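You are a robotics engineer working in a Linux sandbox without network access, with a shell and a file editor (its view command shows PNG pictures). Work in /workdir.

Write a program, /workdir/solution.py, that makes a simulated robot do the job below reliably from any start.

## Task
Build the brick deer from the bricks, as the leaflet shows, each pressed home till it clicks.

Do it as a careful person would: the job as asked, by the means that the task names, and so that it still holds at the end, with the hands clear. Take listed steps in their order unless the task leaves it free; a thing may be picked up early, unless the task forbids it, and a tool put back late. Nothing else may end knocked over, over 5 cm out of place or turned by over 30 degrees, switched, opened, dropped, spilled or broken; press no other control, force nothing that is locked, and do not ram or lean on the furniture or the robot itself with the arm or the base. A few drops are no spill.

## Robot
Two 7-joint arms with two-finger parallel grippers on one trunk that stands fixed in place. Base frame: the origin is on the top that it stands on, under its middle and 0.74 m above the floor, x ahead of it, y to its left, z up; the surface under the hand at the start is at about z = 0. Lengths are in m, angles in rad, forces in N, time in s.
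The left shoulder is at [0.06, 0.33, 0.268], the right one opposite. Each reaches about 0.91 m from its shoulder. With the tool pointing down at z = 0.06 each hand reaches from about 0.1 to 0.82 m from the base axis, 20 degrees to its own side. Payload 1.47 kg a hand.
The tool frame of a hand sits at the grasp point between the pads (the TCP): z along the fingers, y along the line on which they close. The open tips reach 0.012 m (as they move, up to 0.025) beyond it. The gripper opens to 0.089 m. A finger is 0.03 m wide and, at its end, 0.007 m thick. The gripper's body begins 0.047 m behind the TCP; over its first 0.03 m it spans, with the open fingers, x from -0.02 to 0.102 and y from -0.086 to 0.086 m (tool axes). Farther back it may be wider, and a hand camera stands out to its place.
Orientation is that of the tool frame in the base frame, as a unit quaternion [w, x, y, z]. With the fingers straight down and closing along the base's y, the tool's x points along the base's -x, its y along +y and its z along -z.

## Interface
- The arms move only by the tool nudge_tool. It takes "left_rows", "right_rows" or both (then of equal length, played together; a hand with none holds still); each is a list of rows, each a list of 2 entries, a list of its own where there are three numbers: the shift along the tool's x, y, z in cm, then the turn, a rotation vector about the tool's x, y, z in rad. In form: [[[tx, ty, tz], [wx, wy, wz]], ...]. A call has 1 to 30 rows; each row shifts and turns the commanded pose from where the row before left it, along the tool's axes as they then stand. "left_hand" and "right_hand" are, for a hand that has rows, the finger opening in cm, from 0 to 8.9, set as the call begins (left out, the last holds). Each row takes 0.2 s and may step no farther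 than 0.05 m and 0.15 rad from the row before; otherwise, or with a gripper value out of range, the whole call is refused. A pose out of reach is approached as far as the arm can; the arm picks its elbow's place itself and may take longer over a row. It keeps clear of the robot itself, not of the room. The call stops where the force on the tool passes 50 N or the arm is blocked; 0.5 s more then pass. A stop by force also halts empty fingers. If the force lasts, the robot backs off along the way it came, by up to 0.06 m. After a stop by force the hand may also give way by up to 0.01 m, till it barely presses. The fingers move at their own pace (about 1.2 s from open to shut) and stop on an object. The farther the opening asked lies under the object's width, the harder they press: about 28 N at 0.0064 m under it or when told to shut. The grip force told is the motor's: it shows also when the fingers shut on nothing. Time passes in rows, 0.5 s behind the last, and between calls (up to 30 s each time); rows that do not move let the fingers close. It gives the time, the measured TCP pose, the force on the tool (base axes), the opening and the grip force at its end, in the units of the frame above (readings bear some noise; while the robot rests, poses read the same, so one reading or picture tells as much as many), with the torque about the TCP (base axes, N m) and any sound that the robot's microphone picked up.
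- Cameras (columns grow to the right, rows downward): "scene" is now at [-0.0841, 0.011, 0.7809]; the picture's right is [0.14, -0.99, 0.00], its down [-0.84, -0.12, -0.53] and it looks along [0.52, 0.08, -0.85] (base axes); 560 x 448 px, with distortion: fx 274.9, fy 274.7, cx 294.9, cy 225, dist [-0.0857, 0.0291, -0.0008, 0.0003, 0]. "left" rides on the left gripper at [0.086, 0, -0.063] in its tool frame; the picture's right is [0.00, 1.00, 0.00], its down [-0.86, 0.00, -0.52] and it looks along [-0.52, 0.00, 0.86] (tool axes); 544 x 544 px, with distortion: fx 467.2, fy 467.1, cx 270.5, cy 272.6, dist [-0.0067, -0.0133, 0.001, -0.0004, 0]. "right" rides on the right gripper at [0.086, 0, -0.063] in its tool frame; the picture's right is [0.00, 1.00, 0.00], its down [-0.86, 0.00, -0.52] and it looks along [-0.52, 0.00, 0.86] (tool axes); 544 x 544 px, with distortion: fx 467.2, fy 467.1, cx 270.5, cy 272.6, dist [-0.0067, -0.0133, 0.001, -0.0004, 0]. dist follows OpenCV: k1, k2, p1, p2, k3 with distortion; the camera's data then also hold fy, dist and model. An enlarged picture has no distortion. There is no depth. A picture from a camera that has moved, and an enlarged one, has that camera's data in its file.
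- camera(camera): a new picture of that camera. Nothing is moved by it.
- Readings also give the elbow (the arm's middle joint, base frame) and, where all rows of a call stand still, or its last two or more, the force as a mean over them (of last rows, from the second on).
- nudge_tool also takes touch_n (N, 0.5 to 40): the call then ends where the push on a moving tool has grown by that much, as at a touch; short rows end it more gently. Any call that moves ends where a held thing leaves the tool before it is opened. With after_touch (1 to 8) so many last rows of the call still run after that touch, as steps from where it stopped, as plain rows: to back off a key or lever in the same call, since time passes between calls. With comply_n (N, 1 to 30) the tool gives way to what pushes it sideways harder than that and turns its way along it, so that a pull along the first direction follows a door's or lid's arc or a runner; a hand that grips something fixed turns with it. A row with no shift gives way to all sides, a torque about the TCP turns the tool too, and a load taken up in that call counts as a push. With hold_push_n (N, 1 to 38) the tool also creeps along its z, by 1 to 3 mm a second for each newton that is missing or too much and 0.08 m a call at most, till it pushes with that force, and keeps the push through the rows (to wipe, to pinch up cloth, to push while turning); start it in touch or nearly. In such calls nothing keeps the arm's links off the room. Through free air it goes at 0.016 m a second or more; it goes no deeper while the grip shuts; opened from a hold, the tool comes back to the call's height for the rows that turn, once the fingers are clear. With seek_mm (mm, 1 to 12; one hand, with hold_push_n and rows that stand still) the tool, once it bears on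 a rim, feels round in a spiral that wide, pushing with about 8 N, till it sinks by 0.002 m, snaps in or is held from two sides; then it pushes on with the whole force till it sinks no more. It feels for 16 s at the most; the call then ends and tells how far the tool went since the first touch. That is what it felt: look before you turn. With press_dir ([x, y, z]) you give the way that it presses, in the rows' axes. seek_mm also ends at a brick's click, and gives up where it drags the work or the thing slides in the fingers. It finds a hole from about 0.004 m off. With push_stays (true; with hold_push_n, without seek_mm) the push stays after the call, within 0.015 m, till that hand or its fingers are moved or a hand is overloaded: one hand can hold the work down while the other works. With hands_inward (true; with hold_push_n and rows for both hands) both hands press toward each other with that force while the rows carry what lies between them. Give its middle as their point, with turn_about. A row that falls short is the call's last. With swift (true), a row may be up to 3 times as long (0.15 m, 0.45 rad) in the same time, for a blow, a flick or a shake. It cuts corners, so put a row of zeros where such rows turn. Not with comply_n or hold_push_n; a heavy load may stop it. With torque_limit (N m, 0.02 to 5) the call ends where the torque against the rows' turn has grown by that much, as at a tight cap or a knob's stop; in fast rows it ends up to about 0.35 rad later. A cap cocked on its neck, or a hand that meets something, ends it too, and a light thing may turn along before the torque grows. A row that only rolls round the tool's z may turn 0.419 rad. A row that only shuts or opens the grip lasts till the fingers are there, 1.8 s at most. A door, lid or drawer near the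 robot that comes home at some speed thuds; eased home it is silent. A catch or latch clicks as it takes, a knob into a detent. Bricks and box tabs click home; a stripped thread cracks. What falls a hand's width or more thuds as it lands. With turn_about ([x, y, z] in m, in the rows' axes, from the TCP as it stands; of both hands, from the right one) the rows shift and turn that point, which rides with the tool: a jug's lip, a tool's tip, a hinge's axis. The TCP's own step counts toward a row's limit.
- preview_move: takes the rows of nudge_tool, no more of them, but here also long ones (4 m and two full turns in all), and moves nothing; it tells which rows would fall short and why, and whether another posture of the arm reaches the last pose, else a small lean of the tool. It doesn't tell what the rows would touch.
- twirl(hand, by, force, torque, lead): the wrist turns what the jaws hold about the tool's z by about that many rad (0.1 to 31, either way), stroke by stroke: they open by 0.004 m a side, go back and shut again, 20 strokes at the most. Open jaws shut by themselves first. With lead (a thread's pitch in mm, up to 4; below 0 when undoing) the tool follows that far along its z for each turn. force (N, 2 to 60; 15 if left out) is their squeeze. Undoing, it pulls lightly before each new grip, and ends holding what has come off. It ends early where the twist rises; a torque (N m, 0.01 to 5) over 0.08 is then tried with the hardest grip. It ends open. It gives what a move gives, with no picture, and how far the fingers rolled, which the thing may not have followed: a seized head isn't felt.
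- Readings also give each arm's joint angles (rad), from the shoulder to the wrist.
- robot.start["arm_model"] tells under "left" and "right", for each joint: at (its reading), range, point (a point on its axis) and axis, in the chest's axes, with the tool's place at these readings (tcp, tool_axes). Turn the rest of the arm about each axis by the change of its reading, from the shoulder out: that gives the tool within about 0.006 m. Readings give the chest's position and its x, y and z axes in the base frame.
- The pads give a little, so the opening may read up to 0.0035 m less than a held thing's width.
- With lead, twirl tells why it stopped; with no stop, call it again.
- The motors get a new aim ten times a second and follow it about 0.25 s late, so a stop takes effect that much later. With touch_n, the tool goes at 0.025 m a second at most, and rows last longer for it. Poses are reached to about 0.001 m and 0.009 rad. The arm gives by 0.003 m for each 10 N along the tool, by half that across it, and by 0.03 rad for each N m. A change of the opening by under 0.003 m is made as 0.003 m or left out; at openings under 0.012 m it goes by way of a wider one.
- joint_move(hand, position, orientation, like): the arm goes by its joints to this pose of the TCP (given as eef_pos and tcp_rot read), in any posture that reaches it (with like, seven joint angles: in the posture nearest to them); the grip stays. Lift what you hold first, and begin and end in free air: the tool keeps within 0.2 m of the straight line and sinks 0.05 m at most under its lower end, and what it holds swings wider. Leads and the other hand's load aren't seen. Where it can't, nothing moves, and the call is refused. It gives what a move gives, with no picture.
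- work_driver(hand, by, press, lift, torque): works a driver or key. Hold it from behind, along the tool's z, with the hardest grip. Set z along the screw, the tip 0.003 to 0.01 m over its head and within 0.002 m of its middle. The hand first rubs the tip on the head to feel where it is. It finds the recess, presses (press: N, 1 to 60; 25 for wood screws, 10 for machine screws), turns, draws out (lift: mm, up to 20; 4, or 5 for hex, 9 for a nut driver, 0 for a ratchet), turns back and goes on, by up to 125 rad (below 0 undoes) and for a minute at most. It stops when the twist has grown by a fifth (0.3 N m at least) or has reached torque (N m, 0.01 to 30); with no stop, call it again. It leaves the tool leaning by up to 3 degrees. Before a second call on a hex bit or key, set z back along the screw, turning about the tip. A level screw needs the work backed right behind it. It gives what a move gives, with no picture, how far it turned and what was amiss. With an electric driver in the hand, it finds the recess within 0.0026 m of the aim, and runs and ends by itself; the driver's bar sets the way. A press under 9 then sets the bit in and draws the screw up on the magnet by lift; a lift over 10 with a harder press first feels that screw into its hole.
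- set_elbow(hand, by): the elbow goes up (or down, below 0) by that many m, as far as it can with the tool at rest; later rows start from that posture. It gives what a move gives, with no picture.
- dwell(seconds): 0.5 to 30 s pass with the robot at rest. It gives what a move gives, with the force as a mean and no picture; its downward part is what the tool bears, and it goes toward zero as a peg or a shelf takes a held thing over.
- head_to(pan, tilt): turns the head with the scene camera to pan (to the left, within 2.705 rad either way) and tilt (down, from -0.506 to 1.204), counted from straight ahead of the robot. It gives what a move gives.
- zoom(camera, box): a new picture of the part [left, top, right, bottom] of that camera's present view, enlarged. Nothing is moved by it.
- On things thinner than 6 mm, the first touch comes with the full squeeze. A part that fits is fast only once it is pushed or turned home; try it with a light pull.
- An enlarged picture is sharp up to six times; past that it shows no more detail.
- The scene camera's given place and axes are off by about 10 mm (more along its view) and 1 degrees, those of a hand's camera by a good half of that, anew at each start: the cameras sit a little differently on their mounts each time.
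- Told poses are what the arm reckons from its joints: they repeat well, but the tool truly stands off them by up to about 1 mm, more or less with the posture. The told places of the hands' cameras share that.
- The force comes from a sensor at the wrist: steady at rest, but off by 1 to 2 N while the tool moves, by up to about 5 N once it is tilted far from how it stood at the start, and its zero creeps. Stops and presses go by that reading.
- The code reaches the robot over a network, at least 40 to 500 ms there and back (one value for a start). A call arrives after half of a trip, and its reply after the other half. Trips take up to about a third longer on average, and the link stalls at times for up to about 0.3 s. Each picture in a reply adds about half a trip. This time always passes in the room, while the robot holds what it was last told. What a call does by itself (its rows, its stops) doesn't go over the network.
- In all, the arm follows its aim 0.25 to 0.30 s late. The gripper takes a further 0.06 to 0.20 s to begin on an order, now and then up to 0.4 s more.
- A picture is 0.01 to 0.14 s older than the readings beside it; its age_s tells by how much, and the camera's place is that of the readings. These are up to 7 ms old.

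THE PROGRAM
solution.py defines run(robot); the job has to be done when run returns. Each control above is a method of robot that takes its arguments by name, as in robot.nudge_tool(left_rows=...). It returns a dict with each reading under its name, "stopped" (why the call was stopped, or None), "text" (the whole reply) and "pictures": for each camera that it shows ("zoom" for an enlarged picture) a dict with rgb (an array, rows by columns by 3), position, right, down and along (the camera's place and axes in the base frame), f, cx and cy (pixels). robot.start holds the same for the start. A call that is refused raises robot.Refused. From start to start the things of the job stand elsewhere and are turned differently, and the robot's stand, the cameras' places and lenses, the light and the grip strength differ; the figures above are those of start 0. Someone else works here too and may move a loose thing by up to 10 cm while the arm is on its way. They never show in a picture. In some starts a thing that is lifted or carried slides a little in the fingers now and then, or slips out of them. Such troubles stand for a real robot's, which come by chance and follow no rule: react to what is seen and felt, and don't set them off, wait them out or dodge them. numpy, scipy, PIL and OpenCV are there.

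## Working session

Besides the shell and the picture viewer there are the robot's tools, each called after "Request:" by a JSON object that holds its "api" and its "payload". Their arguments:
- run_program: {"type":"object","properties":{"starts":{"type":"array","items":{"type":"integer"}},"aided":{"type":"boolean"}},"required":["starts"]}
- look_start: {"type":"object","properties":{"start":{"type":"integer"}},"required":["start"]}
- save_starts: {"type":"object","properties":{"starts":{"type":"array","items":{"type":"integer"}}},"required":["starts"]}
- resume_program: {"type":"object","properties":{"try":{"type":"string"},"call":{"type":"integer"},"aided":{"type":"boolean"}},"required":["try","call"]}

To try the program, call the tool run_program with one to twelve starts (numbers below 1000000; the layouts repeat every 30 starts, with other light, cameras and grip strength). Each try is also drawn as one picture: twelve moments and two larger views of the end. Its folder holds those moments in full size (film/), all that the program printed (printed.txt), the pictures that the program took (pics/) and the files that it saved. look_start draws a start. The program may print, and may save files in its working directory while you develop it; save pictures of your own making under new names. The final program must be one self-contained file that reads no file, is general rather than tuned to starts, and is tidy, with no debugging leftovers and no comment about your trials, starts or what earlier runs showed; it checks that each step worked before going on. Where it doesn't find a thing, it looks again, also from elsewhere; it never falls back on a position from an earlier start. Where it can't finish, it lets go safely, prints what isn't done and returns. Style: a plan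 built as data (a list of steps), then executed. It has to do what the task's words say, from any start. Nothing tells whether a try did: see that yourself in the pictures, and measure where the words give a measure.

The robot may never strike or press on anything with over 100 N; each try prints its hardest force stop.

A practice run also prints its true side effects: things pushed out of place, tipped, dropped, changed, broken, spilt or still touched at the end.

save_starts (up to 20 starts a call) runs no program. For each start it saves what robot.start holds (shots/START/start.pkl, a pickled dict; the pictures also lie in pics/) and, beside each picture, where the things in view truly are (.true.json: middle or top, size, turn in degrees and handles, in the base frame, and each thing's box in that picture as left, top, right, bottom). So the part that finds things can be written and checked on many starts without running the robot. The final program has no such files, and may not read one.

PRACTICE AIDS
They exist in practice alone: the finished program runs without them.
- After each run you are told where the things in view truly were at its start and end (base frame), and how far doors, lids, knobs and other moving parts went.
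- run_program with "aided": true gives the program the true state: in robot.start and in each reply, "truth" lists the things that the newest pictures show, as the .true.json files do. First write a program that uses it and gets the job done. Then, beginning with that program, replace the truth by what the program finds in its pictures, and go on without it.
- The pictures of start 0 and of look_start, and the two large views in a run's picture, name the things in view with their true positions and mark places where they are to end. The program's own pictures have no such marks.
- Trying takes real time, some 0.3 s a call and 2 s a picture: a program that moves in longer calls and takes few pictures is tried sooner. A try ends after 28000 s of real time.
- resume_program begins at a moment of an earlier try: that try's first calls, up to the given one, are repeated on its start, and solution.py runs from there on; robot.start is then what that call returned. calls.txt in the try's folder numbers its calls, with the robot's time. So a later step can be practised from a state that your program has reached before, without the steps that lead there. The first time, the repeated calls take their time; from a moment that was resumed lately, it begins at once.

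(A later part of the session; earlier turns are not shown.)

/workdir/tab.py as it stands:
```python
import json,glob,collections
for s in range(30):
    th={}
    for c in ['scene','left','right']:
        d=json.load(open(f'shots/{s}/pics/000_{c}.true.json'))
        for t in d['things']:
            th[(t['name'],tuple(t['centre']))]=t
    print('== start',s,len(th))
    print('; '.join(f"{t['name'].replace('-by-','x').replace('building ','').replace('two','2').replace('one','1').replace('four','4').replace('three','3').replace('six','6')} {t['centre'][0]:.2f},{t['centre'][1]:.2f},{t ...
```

View /tmp/a.png

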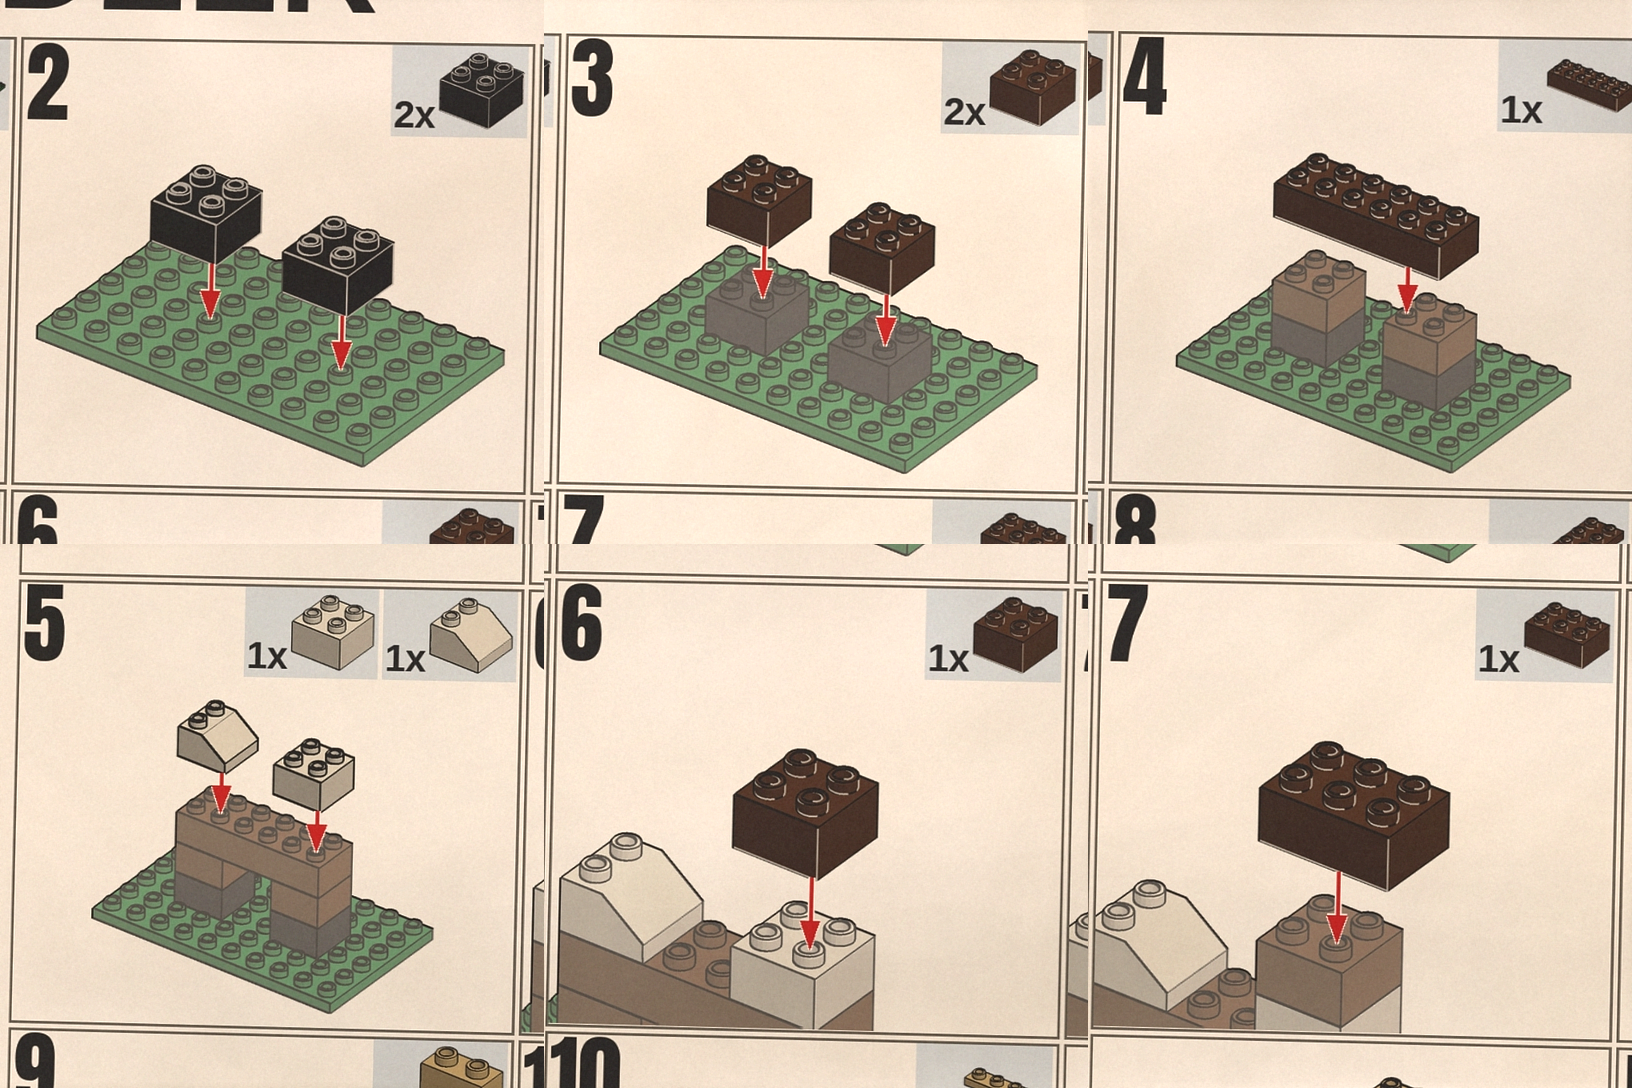

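View /tmp/b.png

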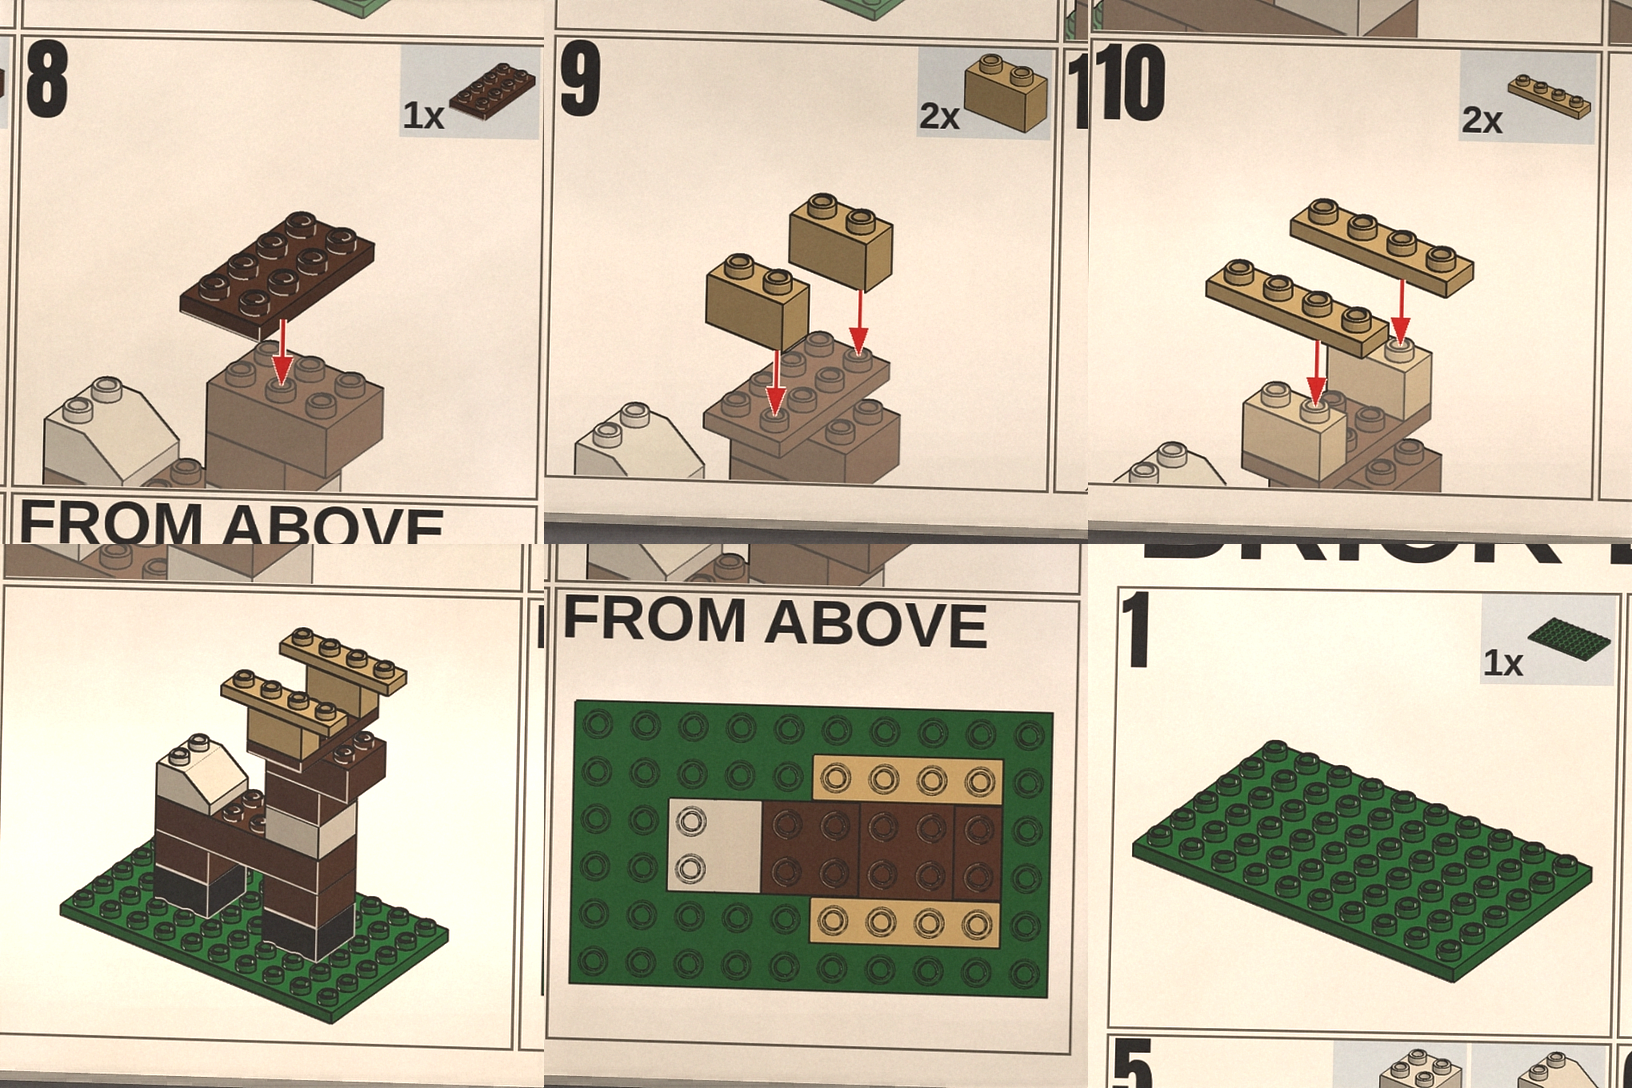

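```bash
cd /workdir
cat > exp_common.py <<'E'
import numpy as np, cv2, pickle
from scipy.spatial.transform import Rotation as Ro
np.set_printoptions(precision=4,suppress=True,linewidth=150)
DOWN=np.diag([-1.,1,-1])
def rz(a): return Ro.from_euler('z',a).as_matrix()
def pose(r,h):
    q=r[h+'_tcp_rot']; return np.array(r[h+'_eef_pos']),Ro.from_quat([q[1],q[2],q[3],q[0]]).as_matrix()
def rows_to(p0,R0,p,R,step=0.045):
    w=Ro.from_matrix(R0.T@R).as_rotvec()
    n=int(max(np.linalg.norm(p-p0)/step,np.linalg.norm(w)/0.14))+1
    rows=[];Rc=R0
    for i in range(n):
        rows.append([[float(x) for x in Rc.T@(p-p0)/n*100],[float(x) for x in w/n]])
        Rc=Rc@Ro.from_rotvec(w/n).as_matrix()
    return rows
class B:
    def __init__(s,robot): s.robot=robot; s.r=robot.start
    def go(s,h,p,R,step=0.045,hand=None,**k):
        p0,R0=pose(s.r,h)
        if hand is not None: k[h+'_hand']=hand
        s.r=s.robot.nudge_tool(**{h+'_rows':rows_to(p0,R0,np.array(p,float),R,step)},**k)
        return s.r
    def rows(s,h,rows,hand=None,**k):
        if hand is not None: k[h+'_hand']=hand
        s.r=s.robot.nudge_tool(**{h+'_rows':rows},**k); return s.r
    def show(s,h,tag=''):
        r=s.r
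        extra=[l for l in r['text'].split('\n') if not l.startswith(('left_','right_','chest','head','time','truth'))]
        print(tag,'t',r['time'],r[h+'_eef_pos'],r[h+'_tcp_rot'],'F',r[h+'_wrist_force'],'w',r[h+'_gripper_width'],r[h+'_grip_force'],'stop',r['stopped'],extra)
Z=[[0,0,0],[0,0,0]]
E
cat exp_common.py > solution.py; cat >> solution.py <<'E'
def run(robot):
    b=B(robot);h='left'
    p0,R0=pose(b.r,h)
    for tgt in ([0.9,0.1,0.03],[0.02,0.02,0.05],[0.5,0.2,0.05]):
        rows=[[list(R0.T@(np.array(tgt)-p0)*100),[0,0,0]]]
        r=robot.preview_move(left_rows=rows); print({k:v for k,v in r.items()})
    b.go(h,[0.36,0.22,0.06],DOWN); b.show(h)
    for i in range(3):
        b.rows(h,[Z]); b.show(h,'zero')
    for i in range(3):
        b.rows(h,[[[0.02,0,0],[0,0,0]]]); b.show(h,'0.2mm')
    for w in (8.9,7.5,6.4,4.8,3.2,1.6,0):
        b.go(h,[0.36,0.22,0.035],DOWN,hand=w); b.rows(h,[Z]); b.show(h,f'w{w}')
        robot.camera(camera=h)
        b.go(h,[0.36,0.22,0.0],DOWN,step=0.002,touch_n=3); b.show(h,'  touch')
    b.go(h,[0.36,0.22,0.1],DOWN)
    for tgt in ([0.3,-0.1,0.1],[0.15,0.05,0.1],[0.05,0.15,0.1],[0.2,0.1,0.1],[0.6,0.2,0.1],[0.3,0.3,0.1]):
        b.go(h,tgt,DOWN); b.show(h); print(b.r['left_joint angles'],b.r['left_elbow'])
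E
```

```text
(no output)
```

Request:
{"api": "run_program", "payload": {"starts": [0]}}

```text
start 0: the program ran to its end; ended at 64 s after 45 calls; force stops 0; side effects: none; picture: runs/007_start0/film.png
truly, at the start (base frame, m): green base plate middle [0.468, 0.031, 0.005], turned 8.0 degrees; black two-by-two brick middle [0.276, 0.102, 0.012], turned -90.0 degrees; black two-by-two brick middle [0.648, 0.003, 0.012], turned 15.0 degrees; brown two-by-two brick middle [0.197, 0.099, 0.012], turned -179.0 degrees; brown two-by-two brick middle [0.838, -0.197, 0.012], turned 128.0 degrees; brown two-by-six brick middle [0.212, -0.011, 0.012], turned 40.0 degrees; white two-by-two sloped brick middle [0.635, 0.242, 0.012], turned -117.0 degrees; white two-by-two brick middle [0.675, -0.059, 0.012], turned -5.0 degrees; brown two-by-two brick middle [0.614, -0.115, 0.012], turned -20.0 degrees; brown two-by-three brick middle [0.757, -0.084, 0.012], turned -57.0 degrees; brown two-by-four building plate middle [0.5, -0.116, 0.005], turned -19.0 degrees; beige one-by-two brick middle [0.735, -0.012, 0.012], turned -51.0 degrees; beige one-by-two brick middle [0.455, 0.172, 0.012], turned 44.0 degrees; beige one-by-four building plate middle [0.403, -0.161, 0.005], turned 116.0 degrees; beige one-by-four building plate middle [0.743, 0.126, 0.005], turned -24.0 degrees; leaflet middle [0.434, -0.35, 0.133], turned 178.0 degrees
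truly, at the end (base frame, m): green base plate middle [0.468, 0.031, 0.005], turned 8.0 degrees; black two-by-two brick middle [0.276, 0.102, 0.012], turned -90.0 degrees; black two-by-two brick middle [0.648, 0.003, 0.012], turned 15.0 degrees; brown two-by-two brick middle [0.197, 0.099, 0.012], turned -179.0 degrees; brown two-by-two brick middle [0.838, -0.197, 0.012], turned 128.0 degrees; brown two-by-six brick middle [0.212, -0.011, 0.012], turned 40.0 degrees; white two-by-two sloped brick middle [0.635, 0.242, 0.012], turned -117.0 degrees; white two-by-two brick middle [0.675, -0.059, 0.012], turned -5.0 degrees; brown two-by-two brick middle [0.614, -0.115, 0.012], turned -20.0 degrees; brown two-by-three brick middle [0.757, -0.084, 0.012], turned -57.0 degrees; brown two-by-four building plate middle [0.5, -0.116, 0.005], turned -19.0 degrees; beige one-by-two brick middle [0.735, -0.012, 0.012], turned -51.0 degrees; beige one-by-two brick middle [0.455, 0.172, 0.012], turned 44.0 degrees; beige one-by-four building plate middle [0.403, -0.161, 0.005], turned 116.0 degrees; beige one-by-four building plate middle [0.743, 0.126, 0.005], turned -24.0 degrees; leaflet middle [0.434, -0.35, 0.133], turned 178.0 degrees
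force on the tool changed by as much as was asked; the commanded pose now lies on the row's line, as far along as the tool got ["left joints allow a turn about the tool's z of: [1.047, -5.76]", "stopped in row 7 (left hand): the force on the tool changed by as much as was asked; the commanded pose now lies on the row's line, as far along as the tool got"]
w0 t 45.1 [0.3604, 0.2204, 0.0351] [0.002, -0.002, 1.0, -0.001] F [0.2, 0.1, 0.0] w 0.0 22.3 stop None ["left joints allow a turn about the tool's z of: [1.047, -5.76]"]
  touch t 48.0 [0.3606, 0.2202, 0.0242] [-0.002, -0.003, 1.0, 0.001] F [-0.1, 0.2, -0.2] w 0.0 22.7 stop stopped in row 8 (left hand): the force on the tool changed by as much as was asked; the commanded pose now lies on the row's line, as far along as the tool got ["left joints allow a turn about the tool's z of: [1.047, -5.76]", "stopped in row 8 (left hand): the force on the tool changed by as much as was asked; the commanded pose now lies on the row's line, as far along as the tool got"]
 t 52.6 [0.3002, -0.0993, 0.0992] [-0.001, -0.001, 1.0, 0.001] F [0.1, 0.0, 0.0] w 0.0 22.8 stop None ["left joints allow a turn about the tool's z of: [0.873, -5.585]"]
[1.752, 0.328, -0.723, 2.117, 0.304, 0.801, -2.297] [0.0699, 0.1942, 0.533]
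 t 55.2 [0.1501, 0.0496, 0.1004] [-0.001, 0.0, 1.0, 0.002] F [0.1, -0.1, -0.2] w 0.0 22.3 stop None ["left joints allow a turn about the tool's z of: [1.92, -5.76]"]
[1.826, -0.452, -0.616, 2.81, -0.38, 0.749, -1.599] [0.1118, 0.4091, 0.5499]
 t 56.9 [0.0508, 0.1509, 0.0989] [0.001, -0.001, 1.0, -0.001] F [0.0, 0.0, -0.3] w 0.0 22.7 stop None ["left joints allow a turn about the tool's z of: [2.443, -4.363]"]
[1.894, -1.103, -0.405, 3.163, -0.412, 1.082, -1.237] [0.1549, 0.551, 0.4431]
 t 58.7 [0.1996, 0.0988, 0.0996] [-0.001, -0.001, 1.0, 0.0] F [-0.1, -0.1, -0.1] w 0.0 22.8 stop None ["left joints allow a turn about the tool's z of: [1.745, -5.934]"]
[1.752, -0.656, -0.817, 2.871, -0.625, 0.86, -1.651] [0.125, 0.4709, 0.5219]
 t 61.7 [0.6008, 0.1971, 0.0996] [-0.003, 0.004, 1.0, 0.0] F [-0.2, -0.3, 0.1] w 0.0 22.4 stop None ["left joints allow a turn about the tool's z of: [0.698, -5.76]"]
[2.517, -0.747, -2.087, 1.798, -0.742, 1.061, -2.438] [0.264, 0.4211, 0.466]
 t 64.3 [0.2995, 0.2995, 0.0985] [0.003, -0.001, 1.0, 0.002] F [0.0, 0.0, -0.3] w 0.0 22.3 stop None ["left joints allow a turn about the tool's z of: [0.873, -6.283]"]
[0.927, -0.915, -0.93, 2.939, -0.831, 1.042, -2.398] [-0.0342, 0.526, 0.4719]
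```

```bash
cd /workdir; cut -c1-900 runs/007_start0/printed.txt | head -3; sed -n 4,24p runs/007_start0/printed.txt | cut -c1-125; python3 -c "
import cv2,numpy as np,glob
f=sorted(glob.glob('runs/007_start0/pics/*left.png'))[1:]
im=[cv2.resize(cv2.imread(x),None,fx=.7,fy=.7) for x in f]
print(len(im))
im.append(im[0]*0)
cv2.imwrite('/tmp/a.png',np.vstack([np.hstack(im[:4]),np.hstack(im[4:8])]))
"
```

```text
{'stopped': None, 'text': 'left hand would fall short: row 1 (row 1: joint 1 at its end (1 is at the shoulder); short by 0.183 m and 0.0 rad; no clear posture reaches the last pose from here)', 'left hand would fall short': 'row 1 (row 1: joint 1 at its end (1 is at the shoulder); short by 0.183 m and 0.0 rad; no clear posture reaches the last pose from here)', 'pictures': {}}
{'stopped': None, 'text': "left hand would fall short: row 1 (row 1: the arm would meet the robot's body; short by 0.04 m and 0.0 rad; no clear posture reaches the last pose from here)", 'left hand would fall short': "row 1 (row 1: the arm would meet the robot's body; short by 0.04 m and 0.0 rad; no clear posture reaches the last pose from here)", 'pictures': {}}
{'stopped': None, 'text': 'every row is in reach', 'every row is in reach': '', 'pictures': {}}
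 t 2.9 [0.3597, 0.2203, 0.06] [-0.003, 0.0, 1.0, 0.002] F [-0.1, -0.1, -0.1] w 0.0889 0.0 stop None ["left joints allow a tur
zero t 4.0 [0.3601, 0.2199, 0.0603] [0.0, 0.0, 1.0, 0.0] F [0.1, 0.0, 0.1] w 0.0889 0.0 stop None ["left joints allow a turn 
zero t 5.1 [0.3601, 0.2199, 0.0603] [0.0, 0.0, 1.0, 0.0] F [-0.2, 0.0, 0.2] w 0.0889 0.0 stop None ["left joints allow a turn
zero t 6.1 [0.3601, 0.2199, 0.0603] [0.0, 0.0, 1.0, 0.0] F [0.0, 0.2, 0.1] w 0.0889 0.1 stop None ["left joints allow a turn 
0.2mm t 7.2 [0.3593, 0.2198, 0.0601] [0.0, 0.0, 1.0, 0.0] F [0.1, 0.0, 0.2] w 0.0889 0.0 stop None ["left joints allow a turn
0.2mm t 8.2 [0.3594, 0.2198, 0.0602] [0.0, 0.0, 1.0, 0.0] F [0.0, -0.1, 0.1] w 0.0889 0.1 stop None ["left joints allow a tur
0.2mm t 9.3 [0.3594, 0.2198, 0.0602] [0.0, 0.0, 1.0, 0.0] F [-0.2, 0.1, 0.4] w 0.0889 0.1 stop None ["left joints allow a tur
w8.9 t 11.4 [0.3593, 0.22, 0.0348] [0.0, 0.0, 1.0, 0.0] F [0.0, 0.0, 0.0] w 0.0889 0.0 stop None ["left joints allow a turn a
  touch t 15.6 [0.3601, 0.2201, 0.0121] [-0.001, 0.0, 1.0, 0.0] F [-0.1, -0.3, 1.5] w 0.0889 0.2 stop stopped in row 14 (left
w7.5 t 17.8 [0.3597, 0.2204, 0.0349] [0.001, 0.0, 1.0, 0.0] F [-0.1, -0.1, -0.1] w 0.0751 0.0 stop None ["left joints allow a
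  touch t 21.4 [0.3611, 0.2183, 0.019] [0.0, 0.0, 1.0, 0.0] F [-4.1, -1.3, 13.9] w 0.0684 6.9 stop stopped in row 12 (left ha
w6.4 t 23.6 [0.3584, 0.2214, 0.0327] [-0.001, 0.0, 1.0, 0.0] F [0.0, 0.1, 0.0] w 0.0637 0.0 stop None ["left joints allow a t
  touch t 26.7 [0.3604, 0.2195, 0.021] [-0.001, 0.0, 1.0, 0.0] F [-6.5, -0.1, 15.8] w 0.0593 4.8 stop stopped in row 9 (left 
w4.8 t 29.3 [0.359, 0.2212, 0.0338] [0.001, -0.001, 1.0, -0.001] F [0.2, 0.1, 0.1] w 0.0481 0.0 stop None ["left joints allow
  touch t 32.2 [0.36, 0.2201, 0.0237] [-0.001, -0.001, 1.0, 0.0] F [-3.6, -3.0, 8.3] w 0.0429 3.2 stop stopped in row 8 (left
w3.2 t 34.4 [0.3592, 0.2205, 0.0339] [0.004, -0.001, 1.0, 0.001] F [0.1, -0.2, -0.1] w 0.0325 0.1 stop None ["left joints all
  touch t 37.1 [0.3597, 0.221, 0.025] [0.0, -0.001, 1.0, 0.0] F [0.4, 0.2, 0.5] w 0.0224 0.3 stop stopped in row 7 (left hand
w1.6 t 39.8 [0.36, 0.2195, 0.0346] [0.0, 0.004, 1.0, 0.001] F [0.0, -0.2, -0.3] w 0.0156 0.0 stop None ["left joints allow a 
  touch t 42.5 [0.3594, 0.2196, 0.0252] [-0.001, 0.004, 1.0, 0.001] F [0.3, 0.1, 0.7] w 0.0156 0.1 stop stopped in row 7 (lef
w0 t 45.1 [0.3604, 0.2204, 0.0351] [0.002, -0.002, 1.0, -0.001] F [0.2, 0.1, 0.0] w 0.0 22.3 stop None ["left joints allow a 
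  touch t 48.0 [0.3606, 0.2202, 0.0242] [-0.002, -0.003, 1.0, 0.001] F [-0.1, 0.2, -0.2] w 0.0 22.7 stop stopped in row 8 (le
7
```

View /tmp/a.png

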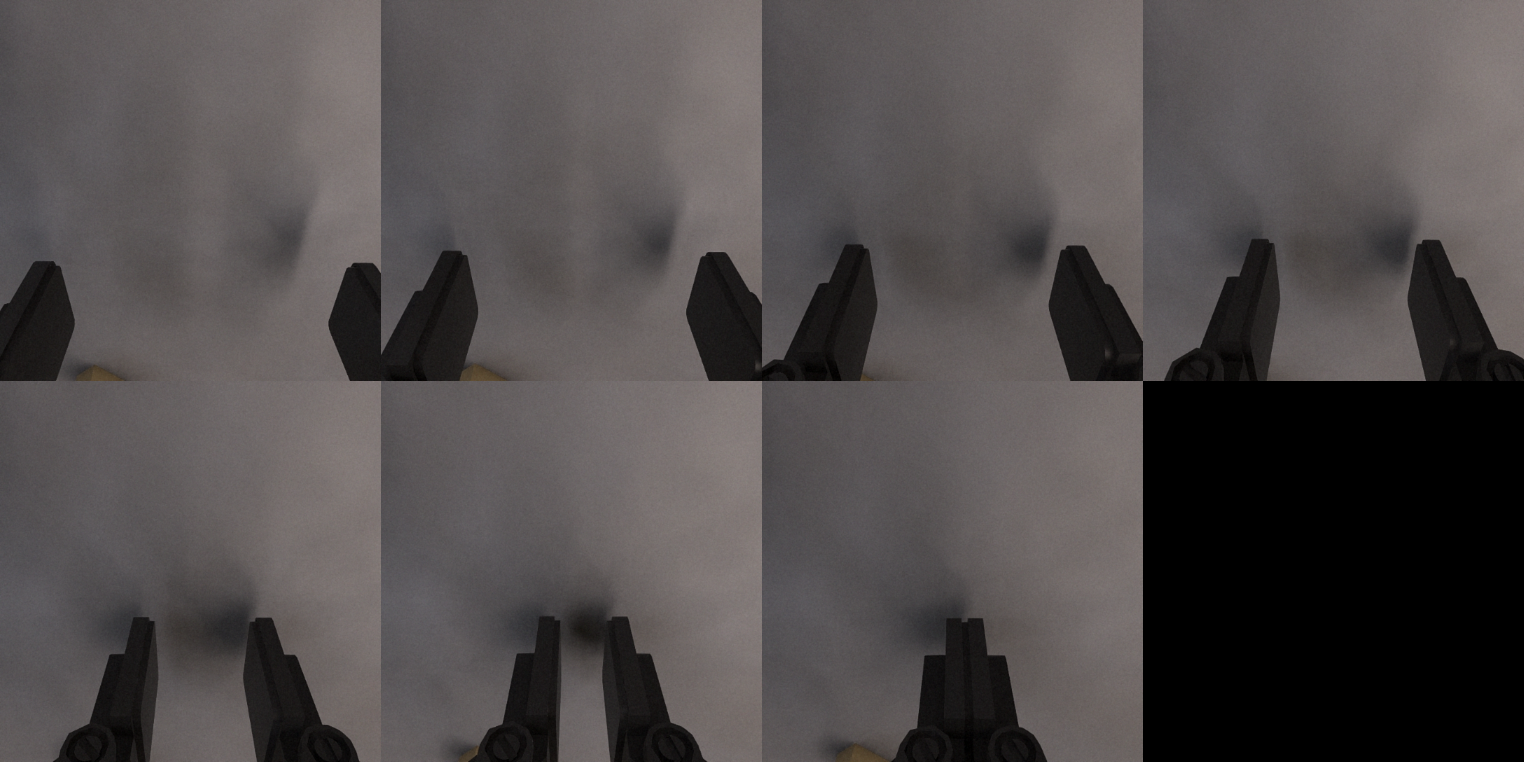

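```bash
cd /workdir
cat > exp_common.py <<'E'
import numpy as np, cv2, pickle
from scipy.spatial.transform import Rotation as Ro
np.set_printoptions(precision=4,suppress=True,linewidth=150)
DOWN=np.diag([-1.,1,-1])
def rz(a): return Ro.from_euler('z',a).as_matrix()
def tip(w): return 0.012+np.sqrt(.055**2-(.035465-(.0889-w)/2)**2)-.042039
def pose(r,h):
    q=r[h+'_tcp_rot']; return np.array(r[h+'_eef_pos']),Ro.from_quat([q[1],q[2],q[3],q[0]]).as_matrix()
def rows_to(p0,R0,p,R,step=0.045):
    w=Ro.from_matrix(R0.T@R).as_rotvec()
    n=int(max(np.linalg.norm(p-p0)/step,np.linalg.norm(w)/0.14))+1
    rows=[];Rc=R0
    for i in range(n):
        rows.append([[float(x) for x in Rc.T@(p-p0)/n*100],[float(x) for x in w/n]])
        Rc=Rc@Ro.from_rotvec(w/n).as_matrix()
    return rows
Z=[[0,0,0],[0,0,0]]
class B:
    def __init__(s,robot):
        s.robot=robot; s.r=robot.start; s.cmd={h:pose(s.r,h) for h in ('left','right')}
    def go(s,h,p,R,step=0.045,hand=None,settle=2,**k):
        p0,R0=s.cmd[h]; p=np.array(p,float)
        if hand is not None: k[h+'_hand']=hand
        rows=rows_to(p0,R0,p,R,step)
        s.r=s.robot.nudge_tool(**{h+'_rows':(rows+[Z]*settle)[:30]},**k)
        pm,Rm=pose(s.r,h)
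        if s.r['stopped']:
            d=p-p0; t=(pm-p0)@d/(d@d); s.cmd[h]=(p0+t*d,R)
        elif np.linalg.norm(pm-p)>0.004: s.cmd[h]=(pm,Rm)
        else: s.cmd[h]=(p,R)
        return s.r
    def sync(s,h): s.cmd[h]=pose(s.r,h)
    def rows(s,h,rows,hand=None,**k):
        if hand is not None: k[h+'_hand']=hand
        s.r=s.robot.nudge_tool(**{h+'_rows':rows},**k); return s.r
    def show(s,h,tag=''):
        r=s.r
        extra=[l[:230] for l in r['text'].split('\n') if not l.startswith(('left_','right_','chest','head','time','truth',h+' joints','stopped'))]
        print(tag,r[h+'_eef_pos'],r[h+'_tcp_rot'],'F',r[h+'_wrist_force'],'w',r[h+'_gripper_width'],r[h+'_grip_force'],'STOP:'+r['stopped'][:100] if r['stopped'] else '',extra)
E
cat exp_common.py > solution.py; cat >> solution.py <<'E'
def run(robot):
    b=B(robot);h='left'
    plate=np.array([0.468,0.031]);py=np.radians(8)
    def pick(x,y,yaw,w=0.032,lift=0.008):
        R=rz(np.radians(yaw))@DOWN
        b.go(h,[x,y,0.12],R,hand=w*100+2.2)
        b.go(h,[x,y,tip(w)+lift],R,step=0.02)
        b.rows(h,[Z],hand=0); b.show(h,'grip')
        b.go(h,[x,y,0.12],R); robot.camera(camera=h)
    def place(cx,cy,z,off=(0,0),seek=False):
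        R=rz(py)@DOWN
        p=np.r_[plate+rz(py)[:2,:2]@(np.array([cx,cy])+off),z+tip(0.032)+0.008]
        print('home z',p[2])
        b.go(h,p+[0,0,0.08],R)
        b.go(h,p+[0,0,0.025],R); robot.camera(camera=h)
        robot.zoom(camera=h,box=[130,220,410,500])
        b.go(h,p+[0,0,0.008],R); b.show(h,'above')
        b.go(h,p+[0,0,-0.003],R,step=0.001,touch_n=3,settle=0); b.show(h,'touch')
        for f in ((4,8,12,16,20,25,30,38) if not seek else (25,)):
            b.rows(h,[Z]*8,hold_push_n=f,**({'seek_mm':4} if seek else {})); b.show(h,f'push{f}')
            if 'click' in b.r['text']: break
        print(b.r.keys())
        b.rows(h,[Z],hand=5); b.show(h,'open'); b.sync(h)
        b.go(h,p+[0,0,0.06],R); r=robot.camera(camera=h)
        print([(t['name'],t['centre'],t['yaw'],t['tilt']) for t in r['truth']])
    pick(0.276,0.102,0); place(-0.032,0,0.0064)
    pick(0.197,0.099,1); place(-0.032,0,0.0064+0.0192,off=(0.0015,0))
    pick(0.648,0.003,15); place(0.032,0,0.0064,off=(0.002,0.002),seek=True)
E
```

```text
(no output)
```

Request:
{"api": "run_program", "payload": {"starts": [0], "aided": true}}

```text
start 0: the program ran to its end; ended at 120 s after 59 calls; force stops 0; side effects: none; picture: runs/008_start0/film.png
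truly, at the start (base frame, m): green base plate middle [0.468, 0.031, 0.005], turned 8.0 degrees; black two-by-two brick middle [0.276, 0.102, 0.012], turned -90.0 degrees; black two-by-two brick middle [0.648, 0.003, 0.012], turned 15.0 degrees; brown two-by-two brick middle [0.197, 0.099, 0.012], turned -179.0 degrees; brown two-by-two brick middle [0.838, -0.197, 0.012], turned 128.0 degrees; brown two-by-six brick middle [0.212, -0.011, 0.012], turned 40.0 degrees; white two-by-two sloped brick middle [0.635, 0.242, 0.012], turned -117.0 degrees; white two-by-two brick middle [0.675, -0.059, 0.012], turned -5.0 degrees; brown two-by-two brick middle [0.614, -0.115, 0.012], turned -20.0 degrees; brown two-by-three brick middle [0.757, -0.084, 0.012], turned -57.0 degrees; brown two-by-four building plate middle [0.5, -0.116, 0.005], turned -19.0 degrees; beige one-by-two brick middle [0.735, -0.012, 0.012], turned -51.0 degrees; beige one-by-two brick middle [0.455, 0.172, 0.012], turned 44.0 degrees; beige one-by-four building plate middle [0.403, -0.161, 0.005], turned 116.0 degrees; beige one-by-four building plate middle [0.743, 0.126, 0.005], turned -24.0 degrees; leaflet middle [0.434, -0.35, 0.133], turned 178.0 degrees
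truly, at the end (base frame, m): green base plate middle [0.473, 0.026, 0.005], turned 8.0 degrees; black two-by-two brick middle [0.444, 0.021, 0.022], turned -81.0 degrees; black two-by-two brick middle [0.502, 0.035, 0.022], turned 8.0 degrees; brown two-by-two brick middle [0.441, 0.022, 0.046], turned -172.0 degrees; brown two-by-two brick middle [0.838, -0.197, 0.012], turned 128.0 degrees; brown two-by-six brick middle [0.212, -0.011, 0.012], turned 40.0 degrees; white two-by-two sloped brick middle [0.635, 0.242, 0.012], turned -117.0 degrees; white two-by-two brick middle [0.675, -0.059, 0.012], turned -5.0 degrees; brown two-by-two brick middle [0.614, -0.115, 0.012], turned -20.0 degrees; brown two-by-three brick middle [0.757, -0.084, 0.012], turned -57.0 degrees; brown two-by-four building plate middle [0.5, -0.116, 0.005], turned -19.0 degrees; beige one-by-two brick middle [0.735, -0.012, 0.012], turned -51.0 degrees; beige one-by-two brick middle [0.455, 0.172, 0.012], turned 44.0 degrees; beige one-by-four building plate middle [0.403, -0.161, 0.005], turned 116.0 degrees; beige one-by-four building plate middle [0.743, 0.126, 0.005], turned -24.0 degrees; leaflet middle [0.434, -0.35, 0.133], turned 178.0 degrees
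2, 0.012], -51.0, 0), ('beige one-by-two brick', [0.455, 0.172, 0.012], 44.0, 0), ('beige one-by-four building plate', [0.403, -0.161, 0.005], 116.0, 0), ('beige one-by-four building plate', [0.743, 0.126, 0.005], -24.0, 0), ('leaflet', [0.434, -0.35, 0.133], 178.0, 0)]
grip [0.6484, 0.0018, 0.0342] [0.003, -0.13, 0.992, 0.0] F [0.2, 0.1, 0.1] w 0.0317 27.7  []
home z 0.03891179994830507
above [0.5016, 0.0367, 0.0475] [0.001, -0.071, 0.998, -0.001] F [0.1, -0.1, -0.1] w 0.0317 27.8  []
touch [0.5018, 0.0366, 0.0447] [0.001, -0.071, 0.998, -0.001] F [-0.3, -0.1, 0.5] w 0.0317 28.3 STOP:stopped in row 7 (left hand): the force on the tool changed by as much as was asked; the commanded p []
push25 [0.5022, 0.0349, 0.0449] [0.004, -0.066, 0.998, -0.002] F [1.9, -0.9, 6.9] w 0.0317 27.5  ['the left tool went since the first touch: [-0.0007, -0.0011, 0.0001]']
dict_keys(['stopped', 'text', 'time', 'left_eef_pos', 'left_tcp_rot', 'left_wrist_force', 'left_mean force', 'left_ft_torque', 'left_gripper_width', 'left_grip_force', 'left_joint angles', 'left_elbow', 'right_eef_pos', 'right_tcp_rot', 'right_wrist_force', 'right_mean force', 'right_ft_torque', 'right_gripper_width', 'right_grip_force', 'right_joint angles', 'right_elbow', "left joints allow a turn about the tool's z of", 'the left tool went since the first touch', 'chest position', 'chest axes', 'head pan, tilt', 'truth', 'pictures'])
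open [0.502, 0.0349, 0.0448] [0.004, -0.066, 0.998, -0.001] F [0.3, 0.0, 0.1] w 0.0497 0.1  []
[('green base plate', [0.473, 0.026, 0.005], 8.0, 0), ('black two-by-two brick', [0.444, 0.021, 0.022], -81.0, 0), ('black two-by-two brick', [0.502, 0.035, 0.022], 8.0, 0), ('brown two-by-two brick', [0.441, 0.022, 0.046], -172.0, 0), ('brown two-by-two brick', [0.838, -0.197, 0.012], 128.0, 0), ('brown two-by-six brick', [0.212, -0.011, 0.012], 40.0, 0), ('white two-by-two sloped brick', [0.635, 0.242, 0.012], -117.0, 0), ('white two-by-two brick', [0.675, -0.059, 0.012], -5.0, 0), ('brown two-by-two brick', [0.614, -0.115, 0.012], -20.0, 0), ('brown two-by-three brick', [0.757, -0.084, 0.012], -57.0, 0), ('brown two-by-four building plate', [0.5, -0.116, 0.005], -19.0, 0), ('beige one-by-two brick', [0.735, -0.012, 0.012], -51.0, 0), ('beige one-by-two brick', [0.455, 0.172, 0.012], 44.0, 0), ('beige one-by-four building plate', [0.403, -0.161, 0.005], 116.0, 0), ('beige one-by-four building plate', [0.743, 0.126, 0.005], -24.0, 0), ('leaflet', [0.434, -0.35, 0.133], 178.0, 0)]
```

```bash
cd /workdir; d=$(ls -d runs/* | tail -1); head -c 5000 $d/printed.txt; python3 -c "
import cv2,numpy as np,glob
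f=sorted(glob.glob('$d/pics/*left.png')+glob.glob('$d/pics/*zoom.png'))[1:]
im=[cv2.resize(cv2.imread(x),None,fx=.7,fy=.7) for x in f]
print(len(im))
cv2.imwrite('/tmp/a.png',np.vstack([np.hstack(im[:4]),np.hstack(im[4:8]),np.hstack(im[8:12])]))
"
```

```text
grip [0.2759, 0.1019, 0.0331] [0.0, 0.0, 1.0, 0.0] F [0.0, 0.0, 0.4] w 0.0317 27.9  []
home z 0.03891179994830507
above [0.4363, 0.0269, 0.0468] [0.001, -0.07, 0.998, 0.0] F [-0.1, 0.0, 0.1] w 0.0317 27.8  []
touch [0.4367, 0.0269, 0.0436] [0.001, -0.07, 0.998, 0.0] F [-0.1, 0.2, 0.5] w 0.0317 27.8 STOP:stopped in row 7 (left hand): the force on the tool changed by as much as was asked; the commanded p []
push4 [0.4372, 0.0265, 0.0435] [-0.001, -0.07, 0.998, 0.0] F [-1.4, 1.3, 5.1] w 0.0317 27.7  []
push8 [0.4373, 0.0264, 0.0436] [0.0, -0.07, 0.998, -0.001] F [-0.8, 0.6, 8.4] w 0.0317 28.1  []
push12 [0.4374, 0.0264, 0.0435] [-0.002, -0.07, 0.998, 0.0] F [-2.2, 2.0, 13.0] w 0.0317 28.0  []
push16 [0.4378, 0.026, 0.0434] [-0.001, -0.07, 0.998, -0.001] F [-3.6, 3.5, 17.6] w 0.0317 27.7  []
push20 [0.4384, 0.0257, 0.0433] [0.0, -0.07, 0.998, -0.002] F [-2.5, 2.4, 18.3] w 0.0317 28.1  []
push25 [0.4386, 0.0255, 0.0432] [0.002, -0.07, 0.998, -0.003] F [-6.2, 4.8, 25.4] w 0.0317 27.6  []
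push30 [0.4398, 0.0251, 0.0392] [0.003, -0.071, 0.997, -0.003] F [-6.9, 5.7, 29.3] w 0.0317 27.9  []
push38 [0.4408, 0.0244, 0.0391] [0.002, -0.071, 0.997, -0.004] F [-8.2, 6.2, 37.2] w 0.0317 27.9  []
dict_keys(['stopped', 'text', 'time', 'left_eef_pos', 'left_tcp_rot', 'left_wrist_force', 'left_mean force', 'left_ft_torque', 'left_gripper_width', 'left_grip_force', 'left_joint angles', 'left_elbow', 'right_eef_pos', 'right_tcp_rot', 'right_wrist_force', 'right_mean force', 'right_ft_torque', 'right_gripper_width', 'right_grip_force', 'right_joint angles', 'right_elbow', "left joints allow a turn about the tool's z of", 'chest position', 'chest axes', 'head pan, tilt', 'truth', 'pictures'])
open [0.4407, 0.0244, 0.0389] [0.002, -0.071, 0.997, -0.004] F [0.2, 0.0, -0.3] w 0.0497 0.0  []
[('green base plate', [0.47, 0.029, 0.005], 8.0, 0), ('black two-by-two brick', [0.44, 0.024, 0.022], -82.0, 0), ('black two-by-two brick', [0.648, 0.003, 0.012], 15.0, 0), ('brown two-by-two brick', [0.197, 0.099, 0.012], -179.0, 0), ('brown two-by-two brick', [0.838, -0.197, 0.012], 128.0, 0), ('brown two-by-six brick', [0.212, -0.011, 0.012], 40.0, 0), ('white two-by-two sloped brick', [0.635, 0.242, 0.012], -117.0, 0), ('white two-by-two brick', [0.675, -0.059, 0.012], -5.0, 0), ('brown two-by-two brick', [0.614, -0.115, 0.012], -20.0, 0), ('brown two-by-three brick', [0.757, -0.084, 0.012], -57.0, 0), ('brown two-by-four building plate', [0.5, -0.116, 0.005], -19.0, 0), ('beige one-by-two brick', [0.735, -0.012, 0.012], -51.0, 0), ('beige one-by-two brick', [0.455, 0.172, 0.012], 44.0, 0), ('beige one-by-four building plate', [0.403, -0.161, 0.005], 116.0, 0), ('beige one-by-four building plate', [0.743, 0.126, 0.005], -24.0, 0), ('leaflet', [0.434, -0.35, 0.133], 178.0, 0)]
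grip [0.1973, 0.0994, 0.033] [0.0, -0.009, 1.0, 0.001] F [0.0, 0.0, 0.2] w 0.0317 28.1  []
home z 0.058111799948305065
above [0.438, 0.0265, 0.0666] [0.001, -0.069, 0.998, 0.0] F [0.6, -0.6, 2.4] w 0.0317 28.1  []
touch [0.4375, 0.0269, 0.0666] [0.0, -0.069, 0.998, 0.001] F [-0.3, 0.3, 1.1] w 0.0317 27.6 STOP:stopped in row 3 (left hand): the force on the tool changed by as much as was asked; the commanded p []
push4 [0.4385, 0.0261, 0.0666] [0.002, -0.07, 0.998, -0.001] F [0.1, 0.7, 3.7] w 0.0317 27.8  []
push8 [0.4389, 0.0257, 0.0667] [0.001, -0.069, 0.998, -0.001] F [-1.7, 1.0, 8.3] w 0.0317 27.5  []
push12 [0.4392, 0.0255, 0.0667] [0.001, -0.069, 0.998, -0.001] F [-3.6, 2.0, 12.5] w 0.0317 27.9  []
push16 [0.4399, 0.0252, 0.0667] [0.002, -0.07, 0.998, -0.001] F [-3.2, 2.7, 15.9] w 0.0317 28.0  []
push20 [0.44, 0.0251, 0.0667] [0.002, -0.07, 0.998, -0.002] F [-5.0, 3.3, 20.5] w 0.0317 27.4  []
push25 [0.4408, 0.0247, 0.0663] [0.003, -0.07, 0.998, -0.003] F [-5.8, 5.2, 26.5] w 0.0317 27.6  []
push30 [0.4415, 0.0244, 0.0627] [0.003, -0.07, 0.998, -0.003] F [-5.4, 6.2, 29.1] w 0.0317 28.1  []
push38 [0.4419, 0.0245, 0.0614] [0.002, -0.07, 0.998, -0.003] F [-8.4, 6.9, 37.8] w 0.0317 28.1  []
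dict_keys(['stopped', 'text', 'time', 'left_eef_pos', 'left_tcp_rot', 'left_wrist_force', 'left_mean force', 'left_ft_torque', 'left_gripper_width', 'left_grip_force', 'left_joint angles', 'left_elbow', 'right_eef_pos', 'right_tcp_rot', 'right_wrist_force', 'right_mean force', 'right_ft_torque', 'right_gripper_width', 'right_grip_force', 'right_joint angles', 'right_elbow', "left joints allow a turn about the tool's z of", 'chest position', 'chest axes', 'head pan, tilt', 'truth', 'pictures'])
open [0.4421, 0.0241, 0.0613] [0.002, -0.069, 0.998, -0.003] F [-0.1, 0.0, -0.3] w 0.0497 0.0  []
[('green base plate', [0.473, 0.027, 0.005], 8.0, 0), ('black two-by-two brick', [0.443, 0.022, 0.022], -81.0, 0), ('black two-by-two brick', [0.648, 0.003, 0.012], 15.0, 0), ('brown two-by-two brick', [0.44, 0.024, 0.046], -172.0, 0), ('brown two-by-two brick', [0.838, -0.197, 0.012], 128.0, 0), ('brown two-by-six brick', [0.212, -0.011, 0.012], 40.0, 0), ('white two-by-two sloped brick', [0.635, 0.12
```

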